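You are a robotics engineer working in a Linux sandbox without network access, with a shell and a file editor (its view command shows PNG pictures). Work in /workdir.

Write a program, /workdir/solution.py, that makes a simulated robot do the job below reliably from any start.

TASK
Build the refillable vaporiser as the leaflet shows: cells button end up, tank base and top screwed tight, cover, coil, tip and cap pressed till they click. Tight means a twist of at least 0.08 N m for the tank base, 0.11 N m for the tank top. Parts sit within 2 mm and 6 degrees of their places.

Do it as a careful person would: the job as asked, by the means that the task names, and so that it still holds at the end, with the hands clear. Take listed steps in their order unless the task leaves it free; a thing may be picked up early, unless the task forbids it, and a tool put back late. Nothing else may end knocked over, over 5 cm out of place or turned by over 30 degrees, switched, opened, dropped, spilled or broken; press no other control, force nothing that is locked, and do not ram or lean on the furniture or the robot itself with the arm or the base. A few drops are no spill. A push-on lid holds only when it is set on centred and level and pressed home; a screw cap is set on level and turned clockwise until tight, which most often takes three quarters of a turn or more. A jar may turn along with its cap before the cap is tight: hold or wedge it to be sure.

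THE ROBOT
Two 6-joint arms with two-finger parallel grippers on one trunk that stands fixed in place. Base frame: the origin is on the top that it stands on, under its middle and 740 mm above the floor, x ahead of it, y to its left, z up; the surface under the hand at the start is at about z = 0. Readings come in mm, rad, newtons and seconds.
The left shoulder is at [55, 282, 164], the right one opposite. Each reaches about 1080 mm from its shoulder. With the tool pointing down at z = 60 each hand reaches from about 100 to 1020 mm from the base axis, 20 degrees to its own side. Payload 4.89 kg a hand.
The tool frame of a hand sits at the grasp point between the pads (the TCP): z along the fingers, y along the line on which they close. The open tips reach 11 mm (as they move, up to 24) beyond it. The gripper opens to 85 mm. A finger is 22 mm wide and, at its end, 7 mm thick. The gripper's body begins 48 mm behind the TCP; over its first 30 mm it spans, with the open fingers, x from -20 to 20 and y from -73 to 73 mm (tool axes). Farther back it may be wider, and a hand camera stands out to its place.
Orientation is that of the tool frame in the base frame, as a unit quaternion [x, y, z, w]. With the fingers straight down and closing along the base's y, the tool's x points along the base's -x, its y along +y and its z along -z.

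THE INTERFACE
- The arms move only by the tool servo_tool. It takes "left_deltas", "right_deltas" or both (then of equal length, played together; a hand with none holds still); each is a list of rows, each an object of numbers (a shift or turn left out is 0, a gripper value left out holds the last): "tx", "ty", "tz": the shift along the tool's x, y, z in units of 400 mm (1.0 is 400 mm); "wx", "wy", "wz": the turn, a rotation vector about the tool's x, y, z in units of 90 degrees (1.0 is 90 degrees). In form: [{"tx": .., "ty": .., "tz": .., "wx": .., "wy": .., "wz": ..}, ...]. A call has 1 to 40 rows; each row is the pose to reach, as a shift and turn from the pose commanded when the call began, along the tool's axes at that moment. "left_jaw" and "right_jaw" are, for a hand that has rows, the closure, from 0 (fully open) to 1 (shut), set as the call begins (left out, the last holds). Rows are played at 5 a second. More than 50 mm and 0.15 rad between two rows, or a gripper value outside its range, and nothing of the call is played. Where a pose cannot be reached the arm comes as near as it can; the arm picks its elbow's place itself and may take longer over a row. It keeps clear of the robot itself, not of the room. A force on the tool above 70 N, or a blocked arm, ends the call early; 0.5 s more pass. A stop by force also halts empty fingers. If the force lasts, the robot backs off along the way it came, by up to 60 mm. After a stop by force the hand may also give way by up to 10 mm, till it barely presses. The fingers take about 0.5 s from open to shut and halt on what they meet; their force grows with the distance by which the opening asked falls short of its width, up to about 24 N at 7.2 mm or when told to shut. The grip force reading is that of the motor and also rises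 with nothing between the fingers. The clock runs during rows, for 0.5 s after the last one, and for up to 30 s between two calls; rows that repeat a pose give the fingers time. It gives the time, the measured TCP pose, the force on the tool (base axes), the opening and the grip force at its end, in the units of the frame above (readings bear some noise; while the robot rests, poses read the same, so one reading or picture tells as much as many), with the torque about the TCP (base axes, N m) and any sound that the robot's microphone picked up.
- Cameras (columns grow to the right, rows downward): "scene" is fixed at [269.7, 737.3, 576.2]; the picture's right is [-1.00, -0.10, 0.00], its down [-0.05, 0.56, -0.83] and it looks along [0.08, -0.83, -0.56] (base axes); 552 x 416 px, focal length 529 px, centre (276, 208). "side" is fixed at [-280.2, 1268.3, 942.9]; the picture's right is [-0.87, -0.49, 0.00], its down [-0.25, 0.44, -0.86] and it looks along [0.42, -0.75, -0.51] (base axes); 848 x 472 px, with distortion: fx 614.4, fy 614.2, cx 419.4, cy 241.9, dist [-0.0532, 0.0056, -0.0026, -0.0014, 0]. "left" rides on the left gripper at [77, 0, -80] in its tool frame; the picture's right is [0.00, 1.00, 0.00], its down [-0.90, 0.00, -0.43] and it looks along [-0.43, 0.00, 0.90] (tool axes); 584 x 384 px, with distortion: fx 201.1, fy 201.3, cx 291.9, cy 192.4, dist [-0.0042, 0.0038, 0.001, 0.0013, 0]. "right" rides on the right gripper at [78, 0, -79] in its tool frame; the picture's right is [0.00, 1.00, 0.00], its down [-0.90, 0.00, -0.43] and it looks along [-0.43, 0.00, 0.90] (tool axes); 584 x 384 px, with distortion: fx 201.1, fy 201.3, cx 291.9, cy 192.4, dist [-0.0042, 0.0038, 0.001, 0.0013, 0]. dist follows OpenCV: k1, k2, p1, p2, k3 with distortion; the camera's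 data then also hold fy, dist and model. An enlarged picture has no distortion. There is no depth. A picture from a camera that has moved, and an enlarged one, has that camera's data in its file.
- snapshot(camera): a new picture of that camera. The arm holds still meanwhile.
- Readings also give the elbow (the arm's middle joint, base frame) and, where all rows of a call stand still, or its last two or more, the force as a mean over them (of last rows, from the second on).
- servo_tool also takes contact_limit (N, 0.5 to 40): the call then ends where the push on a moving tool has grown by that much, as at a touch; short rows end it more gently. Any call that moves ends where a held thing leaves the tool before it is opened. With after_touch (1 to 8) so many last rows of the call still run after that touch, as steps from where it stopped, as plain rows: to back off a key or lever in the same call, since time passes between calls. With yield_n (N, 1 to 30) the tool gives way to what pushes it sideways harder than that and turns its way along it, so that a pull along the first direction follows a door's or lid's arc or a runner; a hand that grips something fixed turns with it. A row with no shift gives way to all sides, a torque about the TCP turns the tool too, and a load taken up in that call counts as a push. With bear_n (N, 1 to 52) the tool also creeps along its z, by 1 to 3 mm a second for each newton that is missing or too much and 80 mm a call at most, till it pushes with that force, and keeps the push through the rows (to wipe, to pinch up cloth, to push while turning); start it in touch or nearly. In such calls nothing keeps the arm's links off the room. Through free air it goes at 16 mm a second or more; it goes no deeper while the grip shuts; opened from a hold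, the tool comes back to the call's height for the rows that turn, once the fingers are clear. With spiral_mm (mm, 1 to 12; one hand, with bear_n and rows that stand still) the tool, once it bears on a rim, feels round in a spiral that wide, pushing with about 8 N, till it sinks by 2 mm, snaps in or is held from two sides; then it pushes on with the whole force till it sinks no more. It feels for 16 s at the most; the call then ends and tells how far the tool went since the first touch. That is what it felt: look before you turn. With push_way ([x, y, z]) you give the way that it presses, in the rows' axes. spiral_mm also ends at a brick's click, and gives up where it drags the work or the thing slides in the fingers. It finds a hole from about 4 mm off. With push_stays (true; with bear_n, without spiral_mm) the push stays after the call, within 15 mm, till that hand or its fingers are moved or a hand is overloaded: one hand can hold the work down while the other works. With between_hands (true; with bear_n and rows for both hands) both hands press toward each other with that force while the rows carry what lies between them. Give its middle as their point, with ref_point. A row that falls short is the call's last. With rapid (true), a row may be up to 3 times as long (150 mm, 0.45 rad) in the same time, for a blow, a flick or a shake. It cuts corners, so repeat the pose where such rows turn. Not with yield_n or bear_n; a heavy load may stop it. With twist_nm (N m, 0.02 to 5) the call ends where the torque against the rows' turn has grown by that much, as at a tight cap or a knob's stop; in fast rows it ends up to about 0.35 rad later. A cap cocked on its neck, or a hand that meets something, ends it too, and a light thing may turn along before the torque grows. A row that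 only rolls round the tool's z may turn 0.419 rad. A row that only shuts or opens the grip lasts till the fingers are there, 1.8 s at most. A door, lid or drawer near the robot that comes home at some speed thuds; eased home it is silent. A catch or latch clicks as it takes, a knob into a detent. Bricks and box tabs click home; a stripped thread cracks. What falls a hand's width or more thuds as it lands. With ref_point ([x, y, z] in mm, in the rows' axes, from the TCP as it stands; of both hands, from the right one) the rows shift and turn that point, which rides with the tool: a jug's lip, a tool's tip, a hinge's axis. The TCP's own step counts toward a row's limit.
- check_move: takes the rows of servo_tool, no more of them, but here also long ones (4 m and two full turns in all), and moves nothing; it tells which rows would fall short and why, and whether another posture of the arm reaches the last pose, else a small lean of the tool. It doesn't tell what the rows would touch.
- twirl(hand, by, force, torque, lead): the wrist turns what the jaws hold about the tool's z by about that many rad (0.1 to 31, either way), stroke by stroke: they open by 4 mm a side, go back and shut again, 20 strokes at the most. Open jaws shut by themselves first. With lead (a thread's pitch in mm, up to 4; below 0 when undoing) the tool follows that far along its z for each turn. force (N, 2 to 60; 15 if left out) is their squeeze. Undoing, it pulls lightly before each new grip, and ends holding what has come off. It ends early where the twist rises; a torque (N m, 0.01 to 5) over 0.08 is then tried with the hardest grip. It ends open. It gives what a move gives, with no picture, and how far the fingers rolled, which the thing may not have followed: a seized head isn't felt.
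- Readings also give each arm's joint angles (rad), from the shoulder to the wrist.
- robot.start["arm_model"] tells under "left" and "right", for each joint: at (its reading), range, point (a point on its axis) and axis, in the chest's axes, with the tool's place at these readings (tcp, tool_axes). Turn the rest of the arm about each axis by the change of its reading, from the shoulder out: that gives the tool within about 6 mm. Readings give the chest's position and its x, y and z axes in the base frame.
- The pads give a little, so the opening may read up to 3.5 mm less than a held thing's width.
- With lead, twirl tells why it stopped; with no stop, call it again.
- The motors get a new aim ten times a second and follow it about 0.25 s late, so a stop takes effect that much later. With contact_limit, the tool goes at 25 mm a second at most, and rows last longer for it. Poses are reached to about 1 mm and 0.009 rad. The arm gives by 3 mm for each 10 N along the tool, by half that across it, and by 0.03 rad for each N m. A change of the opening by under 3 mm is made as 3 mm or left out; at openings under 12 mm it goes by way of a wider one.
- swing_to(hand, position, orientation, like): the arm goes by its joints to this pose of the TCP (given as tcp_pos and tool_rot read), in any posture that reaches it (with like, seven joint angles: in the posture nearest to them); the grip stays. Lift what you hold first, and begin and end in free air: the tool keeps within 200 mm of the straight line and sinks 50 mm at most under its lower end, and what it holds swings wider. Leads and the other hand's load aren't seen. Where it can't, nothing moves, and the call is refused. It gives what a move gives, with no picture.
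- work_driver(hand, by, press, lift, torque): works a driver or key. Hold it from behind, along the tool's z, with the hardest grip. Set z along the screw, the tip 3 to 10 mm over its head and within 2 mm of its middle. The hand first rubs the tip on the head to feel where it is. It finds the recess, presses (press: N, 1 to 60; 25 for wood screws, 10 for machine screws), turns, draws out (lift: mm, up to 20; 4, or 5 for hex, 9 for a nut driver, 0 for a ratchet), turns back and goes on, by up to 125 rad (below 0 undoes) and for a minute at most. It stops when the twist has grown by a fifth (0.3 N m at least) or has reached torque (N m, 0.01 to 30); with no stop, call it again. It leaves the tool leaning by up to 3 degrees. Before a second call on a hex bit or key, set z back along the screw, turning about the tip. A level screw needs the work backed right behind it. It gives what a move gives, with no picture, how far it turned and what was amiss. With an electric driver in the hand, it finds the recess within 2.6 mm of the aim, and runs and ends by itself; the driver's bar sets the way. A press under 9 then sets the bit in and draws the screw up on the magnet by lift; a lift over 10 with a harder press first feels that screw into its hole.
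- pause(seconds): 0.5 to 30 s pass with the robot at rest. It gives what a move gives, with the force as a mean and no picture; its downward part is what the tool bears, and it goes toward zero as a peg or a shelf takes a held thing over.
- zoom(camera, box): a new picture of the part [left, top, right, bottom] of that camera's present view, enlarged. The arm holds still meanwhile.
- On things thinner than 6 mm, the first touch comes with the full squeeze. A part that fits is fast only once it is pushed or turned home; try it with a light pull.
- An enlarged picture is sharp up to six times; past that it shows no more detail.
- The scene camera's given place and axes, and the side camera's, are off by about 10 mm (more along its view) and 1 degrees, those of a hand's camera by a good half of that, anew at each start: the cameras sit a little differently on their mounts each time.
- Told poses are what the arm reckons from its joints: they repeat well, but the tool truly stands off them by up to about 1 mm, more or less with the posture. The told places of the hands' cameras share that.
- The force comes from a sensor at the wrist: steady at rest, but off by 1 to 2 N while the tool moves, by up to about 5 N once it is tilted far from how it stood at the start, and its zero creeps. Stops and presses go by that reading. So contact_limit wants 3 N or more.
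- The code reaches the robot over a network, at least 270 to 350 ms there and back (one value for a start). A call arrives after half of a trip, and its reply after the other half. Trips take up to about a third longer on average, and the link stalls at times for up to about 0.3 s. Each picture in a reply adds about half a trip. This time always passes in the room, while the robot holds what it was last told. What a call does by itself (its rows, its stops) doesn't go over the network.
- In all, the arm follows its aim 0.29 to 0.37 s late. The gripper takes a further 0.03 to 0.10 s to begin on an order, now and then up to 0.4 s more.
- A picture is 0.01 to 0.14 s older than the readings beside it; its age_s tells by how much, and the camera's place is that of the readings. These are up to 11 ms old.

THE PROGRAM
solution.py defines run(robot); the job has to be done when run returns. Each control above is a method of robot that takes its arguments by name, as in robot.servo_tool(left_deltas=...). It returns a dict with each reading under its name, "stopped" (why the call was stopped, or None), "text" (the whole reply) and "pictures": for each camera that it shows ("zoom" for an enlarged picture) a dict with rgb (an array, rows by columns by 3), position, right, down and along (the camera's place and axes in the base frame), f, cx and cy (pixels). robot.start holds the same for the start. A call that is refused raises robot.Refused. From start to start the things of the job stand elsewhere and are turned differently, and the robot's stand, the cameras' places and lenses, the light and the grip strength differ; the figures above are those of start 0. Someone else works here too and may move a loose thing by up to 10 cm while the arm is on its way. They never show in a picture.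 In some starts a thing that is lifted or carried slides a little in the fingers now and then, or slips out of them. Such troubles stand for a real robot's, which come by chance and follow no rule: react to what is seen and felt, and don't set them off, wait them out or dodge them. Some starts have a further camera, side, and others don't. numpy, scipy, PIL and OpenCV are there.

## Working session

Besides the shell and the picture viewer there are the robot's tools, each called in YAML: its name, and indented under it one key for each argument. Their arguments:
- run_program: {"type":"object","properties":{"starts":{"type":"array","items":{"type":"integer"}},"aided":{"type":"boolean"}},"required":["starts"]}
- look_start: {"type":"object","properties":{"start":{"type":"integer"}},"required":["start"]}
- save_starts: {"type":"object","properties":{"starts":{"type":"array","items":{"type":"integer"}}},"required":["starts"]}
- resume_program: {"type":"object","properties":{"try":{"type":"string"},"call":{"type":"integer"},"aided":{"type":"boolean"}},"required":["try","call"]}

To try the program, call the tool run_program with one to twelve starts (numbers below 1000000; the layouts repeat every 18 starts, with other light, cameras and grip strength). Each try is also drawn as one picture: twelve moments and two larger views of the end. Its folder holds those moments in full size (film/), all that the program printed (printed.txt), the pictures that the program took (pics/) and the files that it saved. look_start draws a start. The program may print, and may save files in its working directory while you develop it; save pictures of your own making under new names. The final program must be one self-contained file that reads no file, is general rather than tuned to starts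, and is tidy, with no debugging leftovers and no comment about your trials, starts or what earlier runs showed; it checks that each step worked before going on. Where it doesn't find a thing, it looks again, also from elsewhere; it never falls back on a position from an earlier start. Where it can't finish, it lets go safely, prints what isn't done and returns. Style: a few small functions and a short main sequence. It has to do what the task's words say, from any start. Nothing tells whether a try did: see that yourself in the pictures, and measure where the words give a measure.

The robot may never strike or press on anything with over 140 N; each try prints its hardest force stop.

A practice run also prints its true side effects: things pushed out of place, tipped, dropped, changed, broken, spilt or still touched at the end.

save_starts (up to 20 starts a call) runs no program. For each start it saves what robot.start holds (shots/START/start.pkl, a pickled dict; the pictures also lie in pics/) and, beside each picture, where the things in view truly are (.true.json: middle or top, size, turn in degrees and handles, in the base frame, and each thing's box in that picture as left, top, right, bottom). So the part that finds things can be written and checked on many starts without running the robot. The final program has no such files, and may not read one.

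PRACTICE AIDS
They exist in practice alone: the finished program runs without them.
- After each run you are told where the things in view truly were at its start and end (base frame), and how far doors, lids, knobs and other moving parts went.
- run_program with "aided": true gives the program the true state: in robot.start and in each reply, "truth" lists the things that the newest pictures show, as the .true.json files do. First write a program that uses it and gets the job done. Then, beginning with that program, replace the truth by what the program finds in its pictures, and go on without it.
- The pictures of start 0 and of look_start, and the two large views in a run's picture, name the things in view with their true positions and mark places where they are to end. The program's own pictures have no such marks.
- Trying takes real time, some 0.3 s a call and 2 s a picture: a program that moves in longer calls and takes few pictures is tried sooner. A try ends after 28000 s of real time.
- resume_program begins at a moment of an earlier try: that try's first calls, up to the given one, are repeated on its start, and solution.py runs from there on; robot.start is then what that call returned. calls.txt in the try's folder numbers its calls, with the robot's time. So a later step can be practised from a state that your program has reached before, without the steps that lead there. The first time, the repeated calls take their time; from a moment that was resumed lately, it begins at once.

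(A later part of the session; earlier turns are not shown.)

```bash
cd /workdir && cat src/40_vision.py src/45_chart.py
```

```text
# ------------------------------------------------------------------ pictures

LENS_LEAN = 25.5 * DEG
LOOKING_DISTANCE, LOOKING_OPENING = 215, 45
NOMINAL_MOUNT = pose((77, 0, -80), turn(-LENS_LEAN * Y) @ turn(np.pi / 2 * Z))
HUES = {"red": (-34, 16), "orange": (-4, 9), "yellow": (18, 11), "green": (125, 28)}     # degrees: middle, half width


def ramp(value, nothing, all_of_it):
    return np.clip((value - nothing) / (all_of_it - nothing), 0, 1)


def sample(image, pixels):
    flat = np.resize(pixels.astype(np.float32).reshape(-1, 2), (pixels.size // 2048 + 1, 1024, 2))
    values = cv2.remap(image, flat, None, cv2.INTER_LINEAR, borderMode=cv2.BORDER_REPLICATE)
    return values.reshape(-1, *image.shape[2:])[:pixels.size // 2].reshape(*pixels.shape[:-1], *image.shape[2:])


def tints(rgb):
    """How warm, how green and how light each pixel is. The first two don't change with the exposure."""
    red, green, blue = np.moveaxis(np.log(cv2.GaussianBlur(np.float32(rgb), (0, 0), 0.8) + 10), -1, 0)
    return red - blue, green - (red + blue) / 2, (red + green + blue) / 3


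def glass_maps(warm, green, light, table, table_tint, pixels_per_mm):
    """Glass shows where it faces up: a rim as a light ridge, a flank as a sheen that is lighter and paler than the table."""
    def over_table(values):
        return cv2.GaussianBlur(values, (0, 0), blur) - cv2.blur(table * values, wide) / (cv2.blur(table, wide) + 1e-3)
    blur = max(0.8, 0.5 * pixels_per_mm)
    wide, narrow, glint, fringe = ((int(mm * pixels_per_mm) | 1,) * 2 for mm in (60, 7, 3, 5))
    ridge = cv2.morphologyEx(cv2.GaussianBlur(light, (0, 0), blur), cv2.MORPH_TOPHAT, np.ones(narrow))
    bluish = np.uint8((warm / table_tint[0] > .4) & (abs(green - table_tint[1]) < .13))
    bluish = cv2.erode(cv2.morphologyEx(bluish, cv2.MORPH_CLOSE, np.ones(glint)), np.ones(glint))
    return {"glass": ramp(ridge, .025, .08) * (cv2.erode(table, np.ones(fringe)) > .3),
            "sheen": ramp(over_table(light), .04, .12) * ramp(over_table(warm), 0, .04) * bluish}


def colour_maps(rgb, table_tint, pixels_per_mm):
    """For each colour's name, how clearly each pixel shows it, from 0 to 1."""
    warm, green, light = tints(rgb)
    hue, vivid = np.arctan2(green, warm) / DEG, ramp(np.hypot(warm, green), .15, .3)
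    maps = {name: vivid * ramp(abs(hue - middle), half + 3, half - 3) for name, (middle, half) in HUES.items()}
    table = ramp(warm / table_tint[0], .5, .7) * ramp(abs(green - table_tint[1]), .16, .1) * ramp(light, 3.4, 3.7)
    grey = np.clip(1 - table - sum(maps.values()), 0, 1)
    lighter = light - np.percentile(light[table >= min(table.max(), .9)], 70)
    dark = np.maximum(grey * ramp(lighter, .3, .1), ramp(lighter, -.6, -.9) * (1 - maps["green"]) * (1 - maps["red"]))
    maps.update(glass_maps(warm, green, light, table, table_tint, pixels_per_mm), table=table, grey=grey, dark=dark)
    return {name: np.uint8(255 * values) for name, values in maps.items()}


class View:
    """A picture from a hand's camera, with the robot as it stood at that time."""

    def __init__(self, picture, hand):
        self.rgb, self.focal = np.asarray(picture["rgb"]), picture["f"]
        self.centre = vec(picture["cx"], picture["cy"]) - 0.5
        self.hand, self.tool, self.opening, self.grasp = hand, hand.tool, hand.opening, hand.grasp
        self.screens = np.vstack([hand.spheres(), hand.other.spheres(), STAND])
        self.size = vec(*self.rgb.shape[1::-1])

    @property
    def camera(self):
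        return self.tool @ self.hand.mount

    @cached_property
    def maps(self):
        return colour_maps(self.rgb, self.hand.bench.tint, self.focal / max(self.camera[2, 3], 200))

    @cached_property
    def unscreened(self):
        """A coarse mask of the pixels in which the robot doesn't show."""
        grid = np.moveaxis(np.mgrid[0:self.size[1]:4, 0:self.size[0]:4][::-1], 0, -1)
        rays = unit(np.dstack([(grid - self.centre) / self.focal, np.ones(grid.shape[:2])]))
        middles, radii = carry(inv(self.camera), self.screens[:, :3]), self.screens[:, 3] + 3
        outside = norm(middles, axis=1) > radii + 5
        limits = np.sqrt(norm(middles[outside], axis=1) ** 2 - radii[outside] ** 2)
        return np.float32([(row @ middles[outside].T < limits).all(-1) for row in rays])

    def screen(self, spheres=np.zeros((0, 4))):
        """Adds spheres through which it doesn't see, and has the mask drawn anew."""
        self.screens = np.vstack([self.screens, spheres])
        vars(self).pop("unscreened", None)

    def pixels(self, in_camera):
        return self.centre + self.focal * in_camera[..., :2] / np.maximum(in_camera[..., 2:], 1)

    def project(self, points):
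        return self.pixels(carry(inv(self.camera), points))

    def shows(self, pixels):
        return ((pixels > 1) & (pixels < self.size - 2)).all(-1)

    def shows_freely(self, pixels):
        return self.shows(pixels) & (sample(self.unscreened, pixels / 4) > .9)

    def share(self, colour, pixels):
        return sample(self.maps[colour], pixels) / np.float32(255)

    @lru_cache(12)
    def blurred(self, blur):
        return cv2.GaussianBlur(np.sqrt(self.rgb + np.float32(8)) * 20, (0, 0), blur)

    def colours(self, pixels, blur):
        return sample(self.blurred(blur), pixels)

    def trace(self, pieces, in_camera):
        """The visible edge points of a shape, their pixels and their normals in the picture."""
        in_tool = self.hand.mount @ in_camera
        screens = [(block, in_tool) for block in finger_blocks(self.opening)]
        if self.grasp is not None and self.grasp.part.pieces is not pieces:
            screens += [(piece, inv(self.grasp.hold) @ in_tool) for piece in self.grasp.part.pieces]
        points, ways = outline(pieces, inv(in_camera)[:3, 3], screens)
        pixels = self.pixels(carry(in_camera, points))
        normals = unit(self.pixels(carry(in_camera, points + 0.1 * ways)) - pixels)[:, ::-1] * (1, -1)
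        return points, pixels, normals

    def nearest_edges(self, pixels, normals, reach):
        """How far along each normal the nearest clear edge lies, and how clear it is (0 to 1)."""
        steps = np.arange(-reach - 1, reach + 1.1, 0.5)
        rays = pixels[:, None] + normals[:, None] * steps[:, None]
        profile = sum(self.colours(rays + k * normals[:, None, ::-1] * (1, -1), 1.0) for k in (-1.5, 0, 1.5)) / 3
        slope = norm(profile[:, 2:] - profile[:, :-2], axis=2)
        before, at, after, steps = slope[:, :-2], slope[:, 1:-1], slope[:, 2:], steps[2:-2]
        clear = ((at >= before) & (at > after)) * at ** 2 / (at ** 2 + 9)
        best = np.arange(len(at)), np.argmax(clear * at ** 0.25 * np.exp(-(steps / reach) ** 2), 1)
        finer = 0.25 * (after - before)[best] / np.maximum((2 * at - before - after)[best], 1e-6)
        return steps[best[1]] + np.clip(finer, -.25, .25), clear[best] * self.shows(pixels)


# ------------------------------------------------------------ fitting shapes

class Sight:
    """How a part at about a given pose should show in a view. It rates stacks of poses near that one, from 0 to 1."""

    def __init__(self, view, part, T):
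        self.view, self.part, self.in_camera = view, part, inv(view.camera) @ T
        self.colour = "sheen" if part.colour == "glass" and T[2, 2] < .9 else part.colour

    @cached_property
    def edges(self):
        points, _, normals = self.view.trace(self.part.pieces, self.in_camera)
        return thinned(points, 120), thinned(normals, 120)

    @cached_property
    def looks(self):
        return self.part.looks(inv(self.in_camera)[:3, 3], self.colour)

    def pixels(self, points, poses):
        poses = inv(self.view.camera) @ poses
        return self.view.pixels(points @ poses[:, :3, :3].transpose(0, 2, 1) + poses[:, None, :3, 3])

    def rate_edges(self, poses, grain):
        points, normals = self.edges
        if len(points) < 10:
            return np.zeros(len(poses))
        pixels = self.pixels(points, poses)
        blur = max(1.0, round(0.5 * grain * self.view.focal / norm(self.in_camera[:3, 3])))
        across, along = (norm(self.view.colours(pixels + way, blur) - self.view.colours(pixels - way, blur), axis=-1)
                         for way in (blur * normals, blur * normals[:, ::-1] * (1, -1)))
        return (np.maximum(across - along, 0) / (across + 6) * self.view.shows(pixels)).mean(1)

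    def rate_colours(self, poses):
        def share(colour, points):
            return self.view.share(colour, self.pixels(points, poses)).mean(1)
        groups, beside = self.looks
        if not groups or not len(beside):
            return np.zeros(len(poses))
        logs = [np.log(share(colour, points) + .02) for colour, _, points in groups]
        within = np.exp(np.average(logs, 0, [weight for _, weight, _ in groups]))
        return within * (1 - share(self.colour, beside))


def around(T, pivot, reach, count, turns=(0,), axes=(X, Y)):
    """A stack of poses near T: shifted within reach along two axes, and turned about the third."""
    steps = np.linspace(-reach, reach, count)
    shifts = np.zeros((count * count, 4, 4))
    shifts[:, :3, 3] = vec(*itertools.product(steps, steps)) @ vec(*axes)
    return np.vstack([turned(T, angle * np.cross(*axes), carry(T, pivot)) + shifts for angle in turns])


def search(views, part, T, reach, turning=0.0, by_colour=True, axes=(X, Y)):
    """The pose near T, in the plane of two axes, at which the part's edges and colours fit best, and its rating."""
    sights = [Sight(view, part, T) for view in views]
    while reach > 0.4:
        poses = around(T, part.middle, reach, 7, np.unique(np.linspace(-turning, turning, 5)), axes)
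        ratings = np.mean([sight.rate_edges(poses, reach / 3) * (sight.rate_colours(poses) if by_colour else 1)
                           for sight in sights], 0)
        T, reach, turning = poses[ratings.argmax()], reach / 2.5, turning / 2.5
    return T, ratings.max()


def nudged(T, change, pivot=np.zeros(3)):
    """T after a shift and a turn (three numbers each, in the outer axes) about one of its own points."""
    return shifted(turned(T, change[3:6], carry(T, pivot)), change[:3])


def fit(views, part, guess, leeway, frame=np.eye(4), lowest=-1, pivot=None):
    """Lays the part's edges, from a height upward, on those of the pictures, within a leeway along the frame's axes.
    Returns its pose, and the share of its edges that the pictures bear out."""
    def placed(x):
        return frame @ nudged(inv(frame) @ guess, x * leeway, part.middle if pivot is None else pivot)

    def misfit(x):
        rows, T = [x], placed(x)
        for view, points, edges, normals, clear in matches:
            miss = ((view.project(carry(T, points)) - edges) * normals).sum(1)
            rows.append(clear * miss / np.sqrt((1 + abs(miss)) * len(miss) / 150))
        return np.concatenate(rows)
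    x = np.zeros(6)
    for reach in (6, 4, 2.5, 2):
        matches, borne = [], [[0]]
        for view in views:
            traced = view.trace(part.pieces, inv(view.camera) @ placed(x))
            points, pixels, normals = (rows[traced[0][:, 2] > lowest] for rows in traced)
            if len(points) > 10:
                offsets, clear = view.nearest_edges(pixels, normals, reach)
                matches.append((view, points, pixels + normals * offsets[:, None], normals, clear))
                borne.append(clear * (abs(offsets) < 1.3))
        x = least_squares(misfit, x, max_nfev=8).x
    return placed(x), np.concatenate(borne).mean()


def views_of(views, point, radius):
    """The views that show a ball round the point most nearly."""
    rim = point + radius * np.vstack([np.eye(3), -np.eye(3)])
    whole = [view for view in views if view.shows_freely(view.project(rim)).sum() >= 5]
    return sorted(whole, key=lambda view: norm(view.camera[:3, 3] - point))[:4]


def identify(views, part, spots, reach):
    """The ways in which the part may rest near one of the spots, with their ratings, best first."""
    guesses = []
    for spot in spots:
        chosen = views_of(views, vec(*spot[:2], part.height / 2), part.size / 2)
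        for T in part.rests(spot) if chosen else ():
            poses = around(T, part.middle, reach, int(np.clip(reach * 12 / part.size, 7, 17)) | 1)
            ratings = np.mean([Sight(view, part, T).rate_colours(poses) for view in chosen], 0)
            guesses.append((ratings.max() * len(chosen) / (len(chosen) + .7), poses[ratings.argmax()], chosen))
    guesses.sort(key=lambda guess: -guess[0])
    found, tried, axis = [], [], 2 if part.round else 0
    for first, T, chosen in guesses:
        alike = any(norm((T - S)[:2, 3]) < part.size / 2 and abs(T - S)[2].max() < .01 and T[:3, axis] @ S[:3, axis] > .9
                    for S in tried)
        if first > guesses[0][0] / 2.5 and not alike and len(tried) < 40:
            tried.append(T)
            upright = abs(T[2, 2]) > .99 and part.round
            T, rating = search(chosen, part, T, 3 + part.size / 12, 0 if upright else min(.3, 10 / part.size))
            doubts = sum(norm(T[:2, 3] - spot[:2]) < 20 for spot in part.mistaken) + 0.4 * (T[2, 2] < .99)
            found.append((T, rating * 0.6 ** doubts * len(chosen) / (len(chosen) + .7)))
    return sorted(found, key=lambda pair: -pair[1]) or [(None, 0.0)]


def calibrate(hand, views, part, spot):
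    """Finds how the camera sits on the hand, from where the views see the middle of a part that stands near the spot.
    Returns the part's pose and the number of views that agree on it."""
    def misfit(x, height):
        hand.mount = nudged(NOMINAL_MOUNT, x[:6] * vec(5, 5, 6, .01, .01, .01))
        misses = np.ravel([(view.project(x[6:]) - pixel) / view.focal * 1e5 / norm(view.camera[:3, 3] - x[6:])
                           for view, pixel in seen])
        return np.r_[x[:6], misses / np.sqrt(1 + misses ** 2 / 8), (x[8] - height[0]) / height[1]]
    seen = []
    for view in views:
        T, rating = identify([view], part, [spot], 20)[0]
        if rating > .1:
            T = fit([view], part, T, vec(3, 3, 10, 0, 0, 0), view.camera)[0]
            seen.append((view, view.project(carry(T, part.middle))))
    x = least_squares(misfit, np.r_[np.zeros(6), spot[:2], 10], args=[(10, 30)]).x
    T = min(part.rests(x[6:]), key=lambda T: abs(carry(T, part.middle)[2] - x[8]))
    result = least_squares(misfit, x, args=[(carry(T, part.middle)[2], .3)])
    misses = misfit(result.x, (0, 1))[6:-1].reshape(-1, 2)
    for view in views:
        view.screen()
    return shifted(T, (result.x[6:] - x[6:]) * (1, 1, 0)), (norm(misses, axis=1) < 1.6).sum()


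# ------------------------------------------------------- charting the bench

def grid(step):
    """Points of the bench top, by x and y."""
    x, y = np.mgrid[-120:800:step, -760:640:step].astype(np.float32)
    return np.dstack([x, y, 0 * x])


def gather(views, colour, points):
    """For each view, how clearly it shows the colour at each point; NaN where it doesn't show the point."""
    shown = np.full((len(views), *points.shape[:-1]), np.nan, np.float32)
    for view, values in zip(views, shown):
        pixels = view.project(points)
        free = view.shows_freely(pixels)
        values[free] = view.share(colour, pixels[free])
    return shown


def table_tint(views):
    points = grid(10)[18:48, 45:105]
    pixels = [(view, (seen := view.project(points))[view.shows_freely(seen)]) for view in views]
    return np.median(np.vstack([sample(np.dstack(tints(view.rgb)[:2]), at) for view, at in pixels]), 0)


def table_behind(views, points):
    """How clearly any view sees the table through each point; NaN where none shows the point."""
    return np.fmax.reduce(gather(views, "table", points))


def chart_room(bench, views):
    """Finds the bench's edges and the leaflets that lean on it."""
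    top = grid(4)
    seen = table_behind(views, top)
    table = ndimage.binary_opening(seen > .5, np.ones((7, 7)))
    bench.front_edge = top[table.sum(1) > .6 * np.isfinite(seen).sum(1), 0, 0].min() + 8
    bench.back_wall = top[table.sum(1) > 10, 0, 0].max() - 12
    bench.right_wall = top[0, table.sum(0) > 10, 1].min() + 12
    bench.unseen = 150, top[0, np.isfinite(seen[85:140]).mean(0) > .7, 1].max()
    holes = sum(table_behind(views, top + z * vec(BOARD_SLOPE, 0, 1)) > .5 for z in (15, 40, 70, 100, 140, 180))
    board = (table_behind(views, top + 2 * Z) < .5) & (holes < 2) & (top[..., 0] > 300)
    board = ndimage.binary_opening(board, np.ones((3, 5)))
    board = ndimage.binary_propagation(ndimage.binary_opening(board, np.ones((3, 45))), mask=board)
    edge = np.where(board, top[..., 0] - 3, 2000).min(0)
    edge[edge > ndimage.minimum_filter1d(edge, 41) + 40] = 2000       # shade beside a leaflet
    bench.rows, bench.board_edge = top[0, :, 1], ndimage.minimum_filter1d(edge, 7)


def distance_to(parts, points):
    """How far each point lies from the parts, seen from above."""
    shadows = [carry(part.place, np.vstack([part.skin, part.middle]))[:, :2] for part in parts if part.place is not None]
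    return cKDTree(np.vstack(shadows + [vec(0, 0)])).query(points[..., :2], distance_upper_bound=200)[0]


def chart_clutter(bench, views):
    """Finds what else stands on the bench, layer by layer: space is free where a view sees the table through it."""
    for view, part in itertools.product(views, bench.parts):
        if part.place is not None:
            view.screen(np.insert(part.outposts(part.place), 3, part.size / 6, axis=1))
    top, clutter, stems = grid(4), [], False
    taken = (table_behind(views, top + 2 * Z) < .5) & bench.holds(top)
    from_robot = np.min([norm(top - foot * (1, 1, 0), axis=2) for foot in (0 * X, SHOULDER, SHOULDER * (1, -1, 1))], 0)
    posted = [part for part in bench.parts if part.on_post()]
    allowed = (ndimage.binary_dilation(taken, iterations=3) & (from_robot > 115) & (top[..., 0] > SHOULDER[0])
               & (distance_to(bench.parts, top) > 9) & (distance_to(posted, top) > 17))
    taken = ndimage.binary_opening(taken & allowed, np.ones((2, 2)))
    for height in (2, 8, 14, 20, 28, 38, *range(50, TALLEST, 10)):
        if height < 135:        # what gets this high may end in a pin that is too thin to be seen
            solid = allowed.copy()
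            solid[allowed] = np.nan_to_num(table_behind(views, top[allowed] + height * Z), nan=height < 25) < .5
            heads = stems & ndimage.binary_opening(solid, np.hypot(*np.mgrid[-2:3, -2:3]) < 2.5)
            taken = heads | solid & ndimage.binary_dilation(taken)
        if height == 70:        # and what gets this high may be a thin stem that bears a head
            stems = ndimage.binary_dilation(taken, iterations=3)
        clutter.append(top[taken] + height * Z)
    bench.clutter = np.vstack(clutter)


def likely_spots(bench, views, part, colour):
    """The places where the views agree on a patch of a colour of the part that no other part accounts for."""
    points = grid(3)
    spread = min(part.size / 2.2, 12) / 3
    score = np.zeros(points.shape[:2], np.float32)
    heights = (8, 30) if part.size > 30 else (8, part.post + 3 if part.post else part.height)
    for height in {"glass": [part.height], "sheen": [16]}.get(colour, heights):
        shown = gather(views, colour, points + height * Z)
        mean = np.nansum(shown, 0) / (np.isfinite(shown).sum(0) + .5)
        score = np.maximum(score, ndimage.gaussian_filter(mean, spread) - ndimage.gaussian_filter(mean, 2.5 * spread))
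    peaks = (score == ndimage.maximum_filter(score, 7)) & (score > 0.01) & bench.holds(points) & (points[..., 1] < 470)
    spots = points[peaks][np.argsort(-score[peaks])]
    return spots[distance_to([other for other in bench.parts if other is not part], spots) > 8]
```

```bash
cd /workdir && cat src/50_motion.py src/60_planning.py
```

```text
# -------------------------------------------------------------------- motion

GIVE = 0.3      # mm by which the arm gives along the tool for each newton
BOARD_SLOPE = 0.51
TALLEST = 190   # that anything but a leaflet is taken to be
PARKED = vec(1.6, -0.05, 0.6, 3.1, np.pi / 2, 0)      # stretched upward, out of the other arm's way
ASIDE = vec(0, -0.35, 1.0, 0.65, np.pi / 2, 0)
MOST_STEPS = 30


class Bench:
    """What the arms have to keep clear of."""

    def __init__(self, parts):
        self.front_edge, self.back_wall, self.right_wall = -60.0, 630.0, -530.0
        self.unseen = (150, 600)                             # x and y beyond which the bench is out of sight
        self.rows = np.arange(-800.0, 1000.0, 4.0)
        self.board_edge = np.full(len(self.rows), 380.0)     # for each row, where a leaning leaflet begins
        self.clutter = np.zeros((0, 3))
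        self.level = 80.0       # till the bench is charted, anything may stand this high anywhere
        self.parts = parts      # the body, and the parts that are still loose
        self.tint = None        # of the bench top in the hand's pictures
        self.surveys = 0
        self.in_doubt = False   # whether all of this should be looked at anew
        self.tree = None

    def rebuild(self, without=()):
        clouds = [carry(part.place, part.skin) - down * Z for part in self.parts if part.place is not None and part not in without
                  for down in np.arange(0, 1 + part.on_post() * part.post, 5)]
        self.tree = cKDTree(np.vstack([self.clutter, vec(0, 0, 0)] + clouds))

    def admit(self, spheres):
        """Moves the walls back to where they leave room for spheres that are known to be free."""
        x, y, _, r = spheres.T
        self.back_wall, self.right_wall = max(self.back_wall, (x + r).max() + 4), min(self.right_wall, (y - r).min() - 4)

    def holds(self, spots):
        x, y = spots[..., 0], spots[..., 1]
        back = np.minimum(self.back_wall, np.interp(y, self.rows, self.board_edge))
        return (x > self.front_edge) & (x < back - 6) & (y > self.right_wall)

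    def gap(self, spheres):
        """For each row of spheres, the least gap to the room and to the things on the bench, up to 40 mm."""
        x, y, z, r = np.moveaxis(spheres, -1, 0)
        to_unseen = np.max([self.unseen[0] - x, self.unseen[1] - y, z - TALLEST], 0)
        gap = np.min([y - self.right_wall, self.back_wall - x, to_unseen], 0)
        edge = ndimage.minimum_filter1d(self.board_edge, 3)
        for aside in (0, -15, 15, -40, 40, -70, 70):
            ahead = np.interp(y + aside, self.rows, edge) - x
            board = np.maximum(0.89 * ahead + 0.45 * z, z - 270)
            gap = np.minimum(gap, np.hypot(np.maximum(board, 0), aside) + np.minimum(board, 0) * (aside == 0))
        low = z - r < TALLEST + 40
        gap[low] = np.minimum(gap[low], self.tree.query(spheres[low][:, :3], distance_upper_bound=120)[0])
        return np.minimum((gap - r).min(-1), 40)


class Hand:
    """An arm with its gripper and camera."""

    def __init__(self, robot, name, bench):
        self.robot, self.name, self.bench, self.side = robot, name, bench, 1 if name == "left" else -1
        self.mount, self.other = NOMINAL_MOUNT, None
        self.grasp = None                   # how it holds a part, while it does
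        self.clicked = self.tuned = False
        self.wariness = 0                   # further room that it leaves to the robot, once a move was cut short for that
        self.bumps = self.planning_since = 0
        self.lens = robot.start["pictures"][name]
        self.read(robot.start)
        self.aim = self.tool                # the pose last commanded, from which rows count

    def read(self, reply):
        self.tool = pose(reply[self.name + "_tcp_pos"], Rotation.from_quat(reply[self.name + "_tool_rot"]).as_matrix())
        self.force, self.torque = (vec(*reply[self.name + key]) for key in ("_contact_force", "_torque"))
        self.opening, self.grip_force = reply[self.name + "_gripper_width"], reply[self.name + "_gripper_force"]
        self.joints = joints_for(self.tool, self.side, limited=False)
        self.clicked |= bool(re.search("heard.*(snap|click)", reply["text"]))
        self.wariness += 6 * ("would meet" in reply["text"])

    def rows(self, poses):
        steps = [inv(self.aim) @ T for T in poses]
        return [dict(zip(("tx", "ty", "tz", "wx", "wy", "wz"),
                         np.r_[S[:3, 3] / 400, rotation_vector(S[:3, :3]) / (np.pi / 2)].tolist())) for S in steps]

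    def servo(self, poses, opening=None, **options):
        """Plays the poses, one a row. Returns the last reply."""
        if opening is not None:
            options[self.name + "_jaw"] = float(np.clip(1 - opening / 85, 0, 1))
        for first in range(0, len(poses), 40):
            batch = poses[first:first + 40]
            reply = self.robot.servo_tool(**{self.name + "_deltas": self.rows(batch)}, **options)
            self.read(reply)
            off = norm(self.tool[:3, 3] - batch[-1][:3, 3])
            if reply["stopped"] or off > 4.5 and "bear_n" not in options:
                self.aim = self.tool
                break
            if "bear_n" in options:
                push = np.clip(self.force[2], 0, options["bear_n"])
                self.aim = self.tool @ pose((min(push / 3, 1) + GIVE * push) * Z)
                break
            self.aim = between(batch[-1], self.tool, off / 3.5 + 1e-9)[0] if off < 2.5 else self.tool
        return reply

    def line(self, goal, step=30, **options):
        return self.servo(between(self.aim, goal, step) + [goal], **options)

    def rise(self, height):
        self.line(shifted(self.tool, height * Z), 15)

    def relax(self):
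        self.line(self.tool)

    def roll(self, angle, step, **options):
        """Turns about the axis of what it holds, else about its own; clockwise from above where the angle is positive."""
        count = int(abs(angle) / step) + 1
        turns = [angle * min(k / count, 1) for k in range(1, count + 3)]
        pivot, axis = (0 * Z, Z) if self.grasp is None else (self.grasp.hold[:3, 3], -self.grasp.hold[:3, 2])
        return self.servo([self.aim @ turned(np.eye(4), by * axis, pivot) for by in turns], **options)

    def jaws(self, opening):
        return self.servo([self.aim] * 2, opening)

    def pause(self, seconds=0.5):
        self.read(self.robot.pause(seconds=seconds))

    def zoom(self, corner, share):
        """An enlarged picture of a share of the camera's view, from a corner given in shares too."""
        box = np.r_[corner, corner + share] * np.tile(np.shape(self.lens["rgb"])[1::-1], 2)
        return View(self.robot.zoom(camera=self.name, box=box.tolist())["pictures"]["zoom"], self)

    def picture(self, points, margin):
        """An enlarged picture that holds the points, with a margin."""
        seen = carry(inv(self.tool @ self.mount), points)
        pixels = np.vstack([self.lens["f"] * (seen[:, :2] + side * margin) / np.maximum(seen[:, 2:], 1) for side in (-1, 1)])
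        shares = (pixels + (self.lens["cx"], self.lens["cy"])) / np.shape(self.lens["rgb"])[1::-1]
        share = np.clip(np.ptp(shares, axis=0).max(), 1 / 6, 1)
        return self.zoom(np.clip((shares.min(0) + shares.max(0) - share) / 2, 0, 1 - share), share)

    def spheres(self):
        arm, tools = arm_spheres(self.joints, self.side)
        hand = np.vstack([hand_spheres(self.opening), pad_spheres(self.opening)])
        return np.hstack([arm, spheres_at(tools, hand)])[0]

    def gaps(self, joints, opening, load=None, touching=False):
        """For rows of joint angles, the least gap to anything. Pads and load may be touching the bench top."""
        arm, tools = arm_spheres(joints, self.side)
        hand, tips = spheres_at(tools, hand_spheres(opening)), pad_spheres(opening)
        if load is not None:
            tips = np.vstack([tips, np.c_[load, np.full(len(load), 2.0)]])
        tips = spheres_at(tools, tips)
        moving = np.hstack([arm[:, 4:] + (0, 0, 0, 4), hand])
        lowest = np.hstack([moving[:, 7:]] + [tips] * (not touching))
        others = np.vstack([STAND + (0, 0, 0, 6), self.other.spheres() + (0, 0, 0, 20)])
        to_robot = np.min([gap_between(np.hstack([arm[:, 1:3], moving, tips[:, ::7]]), others),
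                           gap_between(np.hstack([arm[:, 22:], hand, tips[:, ::7]]), arm[:, :10]) - 24,
                           gap_between(arm[:, 4:11], POLE) - 36, gap_between(hand[:, :1], arm[:, 14:25])], 0)
        to_top = (lowest[..., 2] - lowest[..., 3]).min(1) + 5 - self.bench.level
        to_things = self.bench.gap(np.hstack([arm[:, 4:22] + (0, 0, 0, 14), moving[:, 18:], tips]))
        return np.min([to_things, to_top, to_robot - self.wariness], 0)

    def room(self, poses, opening, load=None):
        """The least gap at each of the tool's poses; far below zero where the arm doesn't reach."""
        joints = [joints_for(T, self.side) for T in poses]
        reached = np.array([j is not None for j in joints])
        gaps = np.full(len(poses), -999.0)
        if reached.any():
            gaps[reached] = self.gaps(vec(*[j for j in joints if j is not None]), opening, load, touching=True)
        return gaps

    def load(self):
        return np.zeros((0, 3)) if self.grasp is None else self.grasp.part.outposts(self.grasp.hold)

    def route(self, goal, opening):
        """Joint angles that lead to the goal through free air, or None."""
        def gaps(way):
            return self.gaps(way, opening, self.load())

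        def lifted(joints, height, aside=(0, 0)):
            tool = arm_spheres(joints, self.side)[1][0]
            low = carry(tool, np.vstack([pad_spheres(opening)[:, :3], self.load()]))[:, 2].min()
            higher = joints_for(shifted(tool, vec(*aside, max(height - low, 0))), self.side)
            return joints if higher is None else higher

        def detour():
            height, middle = chance.uniform(headroom, 330), (self.joints + goal) / 2 + chance.normal(0, .4, 6)
            up, down = (lifted(end, height, chance.normal(0, 25, 2)) for end in (self.joints, goal))
            return [up, np.clip(middle, JOINT_LOW, JOINT_HIGH), down]

        def rated(stops, margin):
            stops = [self.joints, *stops, goal]
            way = np.vstack([np.linspace(a, b, int(abs(b - a).max() / 0.025) + 2)[1:] for a, b in zip(stops, stops[1:])])
            gain = 0.4 * np.arange(len(way))
            needed = np.minimum(np.clip(min(first, last), 3, margin), np.minimum(first + gain, last + gain[::-1])) - 1.5
            if (gaps(way[::6]) < needed[::6]).any() or ((found := gaps(way)) < needed).any():
                return np.inf, way
            return len(way) + np.maximum(25 - found, 0).sum(), way
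        if goal is None:
            return None
        first, last = gaps(vec(self.joints, goal))
        near = norm((arm_spheres(goal, self.side)[1][0] - self.tool)[:2, 3]) < 115
        headroom = max(95, self.bench.parts[0].height + 15)
        chance = np.random.default_rng(self.bumps)
        plain = [[]] * int(near) + [[lifted(self.joints, z), lifted(goal, z)] for z in headroom + vec(0, 40, 90, 160)]
        for count, margin in ((0, 12), (40, 12), (0, 6), (150, 6))[self.bumps > 0:] if last >= -4 else ():
            ways = [detour() for _ in range(count)] or plain
            cost, way = min((rated(stops, margin) for stops in ways), key=lambda pair: pair[0])
            if cost < np.inf:
                return way
        return None

    def swing(self, joints, opening=None):
        """Goes through free air to the joint angles, setting the jaws on the way."""
        self.bench.rebuild()
        if (way := self.route(joints, max(self.opening, opening or 0))) is None:
            raise Setback(f"the {self.name} arm finds no free way")
        dense, poses = arm_spheres(way, self.side)[1], [self.aim]
        for k, (T, after) in enumerate(zip(dense, dense[1:])):
            step = inv(poses[-1]) @ after
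            longest = 25 if k < 4 or k > len(dense) - 6 else 43
            if norm(step[:3, 3]) > longest or norm(rotation_vector(step[:3, :3])) > 0.13:
                poses += between(poses[-1], T, 45, 0.14)
        reply = self.servo(poses[1:] + between(poses[-1], dense[-1], 45, 0.14) + [dense[-1]], opening)
        self.bumps = self.bumps + 1 if "force" in str(reply["stopped"]) else 0
        if reply["stopped"] or norm(self.tool[:3, 3] - dense[-1][:3, 3]) > 6:
            raise Setback(f"the {self.name} arm fell short: {reply['stopped'] or 'it keeps clear of the robot'}")

    def may_go(self, first, last, opening):
        """Whether there is a free way to the first pose, and the robot lets the arm take it and go on to the last."""
        if (way := self.route(joints_for(first, self.side), opening)) is None:
            return False
        poses = [*arm_spheres(way[::-(len(way) // 30 + 1)][::-1], self.side)[1], *between(first, last, 15)]
        return "short" not in self.robot.check_move(**{self.name + "_deltas": self.rows(poses[-40:])})["text"]

    def travel(self, goal, opening=None):
        self.swing(joints_for(goal, self.side), opening)

    def viewpoint(self, point, axes, distance, slant=0.0):
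        """The tool's pose for a look at a point, along a line that slants from the tool's z toward the fingers."""
        return pose(point - axes @ (self.mount[:3, 3] + distance * turn(-slant * Y) @ Z), axes)


# ------------------------------------------------------------------ planning

PITCHES = vec(-55, -40, -20, 0, 20, 35) * DEG
LEEWAY = 12             # by how much the jaws open wider than a part
ROLLING_OPENING = 58    # of the jaws while they turn back round a screw part
DRAG = 40               # how far a part is dragged that can't be gripped where it lies
PATIENCE = 240          # seconds after which a search for a plan is given up


@dataclass
class Grasp:
    """A way to take a part."""
    part: Part
    tool: np.ndarray            # the tool's pose where it takes the part
    width: float
    pitch: float = 0            # of the tool, where it sets the part down
    gain: float = 0             # by how much the part stands more upright then
    for_building: bool = False
    hold: np.ndarray = None     # the part's pose in the tool's frame
    bias: np.ndarray = None     # from the hold as the camera makes it out to the true one
    landing: np.ndarray = None  # the tool's pose where it is planned to set the part down

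    def __post_init__(self):
        self.hold = inv(self.tool) @ self.part.place
        self.opening = self.width + LEEWAY
        self.squashed = self.part.flat > 0 and not self.part.on_post()
        if self.squashed:
            self.width = self.part.flat


def raised_over(T, opening, height):
    """The tool's pose, drawn back and raised till the pads clear a height."""
    T = shifted(T, -40 * T[:3, 2] * (1, 1, 0))
    return shifted(T, max(height + 18 - carry(T, pad_spheres(opening)[:, :3])[:, 2].min(), 20) * Z)


def room_to_descend(hand, poses, opening, height, load=None):
    """For each of the tool's poses, the least gap on the way down to it from over a height."""
    ways = [(T, (T + (above := raised_over(T, opening, height))) / 2, above) for T in poses]
    return hand.room([T for way in ways for T in way], opening, load).reshape(-1, 3).min(1)


def handiness(hand, poses, gaps):
    """Rates poses by their room, and a little by how near they are to the arm's posture."""
    moves = [abs(joints_for(T, hand.side, limited=False) - hand.joints).max() for T in poses]
    return np.minimum(gaps, 18) + 0.1 * gaps - vec(*moves)


def upright_grasp(hand, part, least):
    """The best way to take a part as it is built in, or None."""
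    poses = [part.place @ pose(part.gripped_at(), heading(yaw)) for yaw in circle(24 if part.round else 2)]
    poses = [T for T in poses if T[2, 2] < -.9 and abs(T[2, 1]) < .1 and part.untried(T)]
    if poses:
        gaps = room_to_descend(hand, poses, part.width + LEEWAY, part.top())
        if gaps.max() >= least:
            best = poses[np.argmax(handiness(hand, poses, gaps) - 99 * (gaps < least))]
            return Grasp(part, best, part.width, for_building=True)
    return None


def sides(part):
    """The headings and widths at which the jaws can close on a part as it rests."""
    axes, widths = part.place[:3, :3].T, np.ptp(part.skin, axis=0)
    faces = [(yaw_of(axes[k]) + np.pi / 2 + half, widths[k]) for k in range(2 * part.round, 3) for half in circle(2)
             if abs(axes[k, 2]) < .1 and widths[k] < 70]
    flanks = circle(16) if abs(axes[2, 2]) > .99 else yaw_of(axes[2]) + circle(2)
    return faces + [(yaw, widths[0]) for yaw in flanks if part.round]


def firmest_hold(part, width, taken, left):
    """The pose in the fingers at which the pads cover most of a part's girth, and yet stay off the bench
    where it is taken and where it is left. These two are the tool's axes there."""
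    axes, tip = taken.T @ part.place[:3, :3], fingertip(width)
    girth = part.girth() @ axes.T
    places = vec(*itertools.product(range(-30, 31), [0], range(-35, 35))) + tip * Z - axes @ part.middle
    points = places[:, None] + girth
    covered = ramp(np.minimum(10.5 - abs(points[..., 0]), tip - points[..., 2]), 0, 2.5) * (points[..., 2] > tip - 25)
    corners = vec((-8, 0, tip - 4), (8, 0, tip - 4))
    heights = np.min([(corners @ up).min() - 3 - places @ up - (part.skin @ (up @ axes)).min()
                      for up in (taken[2], left[2])], 0)
    lever = norm(places + axes @ part.middle - (tip - 6) * Z, axis=1)
    best = np.argmax(np.minimum(covered.sum(1), 14) + 0.5 * np.minimum(heights, 3) - 0.1 * lever - 99 * (heights < .8))
    hold = pose(places[best], axes)
    free = gap_between(hand_spheres(width)[:4], np.c_[part.outposts(hold), np.zeros(40)]) > 0
    return hold if free and heights[best] >= .8 and covered[best].sum() > .3 * min(len(girth), 12) else None


def shifting_grasps(hand, part, least, skew=0.0):
    """Ways to take a part and set it down as upright as can be, best first. Jaws that come askew turn it as they shut."""
    options = []
    for (yaw, width), pitch in itertools.product(sides(part), PITCHES):
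        ahead, aside, up = turn(-yaw * Z) @ part.place[:3, 2]
        lean = np.arctan2(ahead, up) if abs(aside) < .5 else 2.0
        righted = [lean - np.clip(lean, -np.pi / 2, np.pi / 2)] if abs(lean) < 2.5 else [np.pi / 2, -np.pi / 2]
        for goal in {lean} if abs(aside) > .5 or skew else {lean, *righted}:
            last = pitch + (lean - goal + np.pi) % (2 * np.pi) - np.pi
            if PITCHES[0] - .02 < last < PITCHES[-1] + .02:
                options.append((yaw, width, pitch, last, abs(lean) - abs(goal)))
    found = []
    for yaw, width, pitch, last, gain in options:
        if (hold := firmest_hold(part, width, heading(yaw, pitch), heading(yaw, last))) is not None:
            T = turned(part.place @ inv(hold), skew * Z, carry(part.place, part.middle))
            if (gap := room_to_descend(hand, [T], width + LEEWAY, part.top())[0]) >= least and part.untried(T):
                found.append((min(gap, 12) + 30 * gain - 6 * max(abs(pitch), abs(last)), Grasp(part, T, width, last, gain)))
    return [grasp for _, grasp in sorted(found, key=lambda pair: -pair[0])]


def free_spots(bench, part):
    """Places in the middle of the bench with room round them, best first."""
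    spots, body = grid(20), bench.parts[0]
    room = np.minimum(bench.tree.query(spots + 5 * Z)[0], distance_to([body], spots) - 40 * (part is not body))
    handy = (bench.holds(spots + 90 * X) & (spots[..., 0] > 130) & (abs(spots[..., 1] - 20) < 290)
             & (norm(spots, axis=2) > 190) & (norm(spots - SHOULDER * (1, -1, 0), axis=2) > 320))
    merit = np.minimum(room, 75 + part.size) - 0.08 * norm(spots - (300, 60, 0), axis=2)
    merit -= 25 * sum(norm(spots - (*spot[:2], 0), axis=2) < 30 for spot in part.landings)
    roomy, best = handy & (room > part.size + 10), []
    for spot in spots[roomy][np.argsort(-merit[roomy])]:
        if all(norm(spot - other) > 35 for other in best):
            best.append(spot)
    return best[:40]


def leads_on(hand, part, place, least):
    """Whether the work could go on with the part at this place."""
    if part is hand.bench.parts[0]:
        return workable(hand, place, least)
    moved = copy.copy(part)
    moved.place = place
    if place[2, 2] > .9:
        return upright_grasp(hand, moved, least) is not None
    righting = [grasp for grasp in shifting_grasps(hand, moved, least) if grasp.gain > .3]
    return any(plan_landing(hand, grasp) for grasp in righting[:1])


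def landings(hand, grasp):
    """Poses of the tool in which to set a part down on a free spot, best first."""
    part, hold = grasp.part, grasp.hold
    for least, spot in itertools.product((10, 4), free_spots(hand.bench, part)):
        poses = [part.resting(spot, heading(yaw, grasp.pitch) @ hold[:3, :3]) @ inv(hold) for yaw in circle(16)]
        gaps = room_to_descend(hand, poses, grasp.opening, 2 * part.size, part.outposts(hold))
        for k in np.argsort(-handiness(hand, poses, gaps)):
            if time.process_time() > hand.planning_since + PATIENCE:
                return
            if gaps[k] >= least and leads_on(hand, part, poses[k] @ hold, least):
                yield poses[k]


def plan_landing(hand, grasp):
    """Notes where a part could be set down from this grasp. Returns whether there is such a place."""
    grasp.landing = next(landings(hand, grasp), None)
    return grasp.landing is not None


def choose_grasp(hand, part, checked=True):
    """The way to take a part: for building it in if there is room, else for shifting it first; or None."""
    def within_reach(grasp):
        hand.bench.rebuild()
        verdict = not checked or hand.may_go(raised_over(grasp.tool, grasp.opening, part.top()), grasp.tool, grasp.opening)
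        hand.bench.rebuild([part])
        return verdict
    if part.on_post() and part.place[2, 2] < .95:
        return None
    hand.bench.rebuild([part])
    hand.planning_since = time.process_time()
    for least, skew in ((4, 0), (1, 0), (-3, 0), (-3, .28), (-3, -.28)):
        grasp = part is not hand.bench.parts[0] and upright_grasp(hand, part, least - 4 * (part.flat > 0))
        if grasp and within_reach(grasp):
            return grasp
        for grasp in shifting_grasps(hand, part, least, skew)[:12]:
            if within_reach(grasp) and plan_landing(hand, grasp):
                return grasp
    return None


def choose_drag(hand, part):
    """The tool's pose with shut fingertips on top of a part, and the shift that drags it into the open; or None."""
    hand.bench.rebuild([part])
    skin, axis = carry(part.place, part.skin), part.place[:3, 2]
    crest, raised = skin[skin[:, 2] > skin[:, 2].max() - 1.5].mean(0), thinned(skin[skin[:, 2] > POST_PLATE], 150)
    rolls = part.round and abs(axis[2]) < .95
    found = [(-np.inf, None)]
    for way in yaw_of(axis) + circle(1 if rolls and part.on_post() else 2 if rolls else 12):
        shift = turn(way * Z) @ X * DRAG
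        room = [hand.bench.gap(np.c_[raised + k * shift, np.zeros(len(raised))]) for k in np.linspace(0, 1, 9)]
        poses = [pose(crest - fingertip(0) * axes[:, 2], axes) for yaw in way + circle(12) for pitch in (0, -.35, .35)
                 for axes in [heading(yaw, pitch)]]
        gaps = np.min([room_to_descend(hand, [shifted(T, k * shift) for T in poses], 0, part.top()) for k in (0, .5, 1)], 0)
        merit = np.minimum(gaps, 8) + 0.1 * gaps - 10 * abs(vec(*[T[2, 0] for T in poses]))
        if gaps.max() > -2 and hand.bench.holds(crest + 2 * shift):
            found.append((merit.max() + room[-1] + 5 * min(min(room[1:]) - 4, 0), (poses[merit.argmax()], shift)))
    return max(found, key=lambda pair: pair[0])[1]


def seat_poses(body_place, part, yaws):
    return [body_place @ pose(part.seat + part.gripped_at(), heading(yaw)) for yaw in yaws]


def overlooking(hand, seat):
    """From the tool's pose at a seat, the one in which the camera looks down on that seat."""
    return hand.viewpoint(seat[:3, 3] - 20 * Z, seat[:3, :3], LOOKING_DISTANCE)


def seat_room(hand, poses):
    """For poses of the tool at a seat, the least gap there and where it overlooks that seat."""
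    return np.minimum(hand.room(poses, LOOKING_OPENING), hand.room([overlooking(hand, T) for T in poses], LOOKING_OPENING))


def free_roll(hand, T):
    """The range of turns about its own z, from this pose, through which the tool is free."""
    turns = np.arange(-60, 61) * 0.1
    joints = joints_for(T, hand.side, limited=False) - hand.side * turns[:, None] * np.eye(6)[5]
    gaps = hand.gaps(joints, ROLLING_OPENING, touching=True)
    needed = np.where(turns > 0, 6, np.clip(gaps[60] - 1, 2, 6))        # the way back may be as narrow as it is here
    blocked = turns[(abs(joints[:, 5]) > JOINT_HIGH[5] - .1) | (gaps < needed)]
    return blocked[blocked < 0].max(initial=-6) + .1, blocked[blocked > 0].min(initial=6) - .1


def workable(hand, body_place, least):
    """Whether the hand can build all the remaining parts into a body that stands there."""
    for part in hand.bench.parts[1:]:
        poses = seat_poses(body_place, part, circle(part.headings))
        free = [T for T, gap in zip(poses, seat_room(hand, poses)) if gap >= least]
        if not any(not part.twist or np.ptp(free_roll(hand, T)) > 1.3 + least / 8 for T in free):
            return False
    return True


def seat_pose(hand, body, part):
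    """The tool's best pose for bringing a part to its seat; for a screw, at the start of a long free turn."""
    hand.bench.rebuild([body, part])
    poses = seat_poses(body.place, part, circle(part.headings))
    gaps = seat_room(hand, poses)
    merit = handiness(hand, poses, gaps)
    for k in np.flatnonzero((gaps > 6) & (part.twist > 0)):
        merit[k] += 8 * min(free_roll(hand, poses[k])[1], 4)
    return poses[merit.argmax()]


def lookouts(hand, point, wanted_yaw):
    """Two poses from which to measure what lies at a point: as straight from above as there is room for, and from aslant."""
    ways = vec(*itertools.product(wanted_yaw + circle(24), vec(0, -25, 20, -45, 35) * DEG, (0, .25, .5)))
    poses = [hand.viewpoint(point, heading(yaw, pitch), LOOKING_DISTANCE, slant) for yaw, pitch, slant in ways]
    rays = unit(vec(*[(T @ hand.mount)[:3, 3] for T in poses]) - point)
    sightlines = np.dstack([point + rays[:, None] * np.linspace(45, 180, 8)[:, None], np.full((len(rays), 8), 8.0)])
    unseen = np.minimum(hand.bench.gap(sightlines), gap_between(sightlines, np.vstack([STAND, hand.other.spheres()]))) < 0
    gaps = hand.room(poses, LOOKING_OPENING)
    merit = np.minimum(gaps, 14) - 999 * (gaps < 4) - 60 * unseen - 10 * abs(ways[:, 1])
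    first = np.argmax(merit - 60 * np.arccos(rays[:, 2]) + 4 * np.cos(ways[:, 0] - wanted_yaw))
    apart = np.arccos(np.clip(rays @ rays[first], -1, 1))
    second = np.argmax(merit - 60 * abs(apart - .5) - 20 * np.arccos(rays[:, 2]) + 6 * np.cos(ways[:, 0] - ways[first, 0]))
    if gaps[first] < 4:
        raise Setback(f"the {hand.name} hand finds no place to look from")
    return poses[first], poses[second]
```

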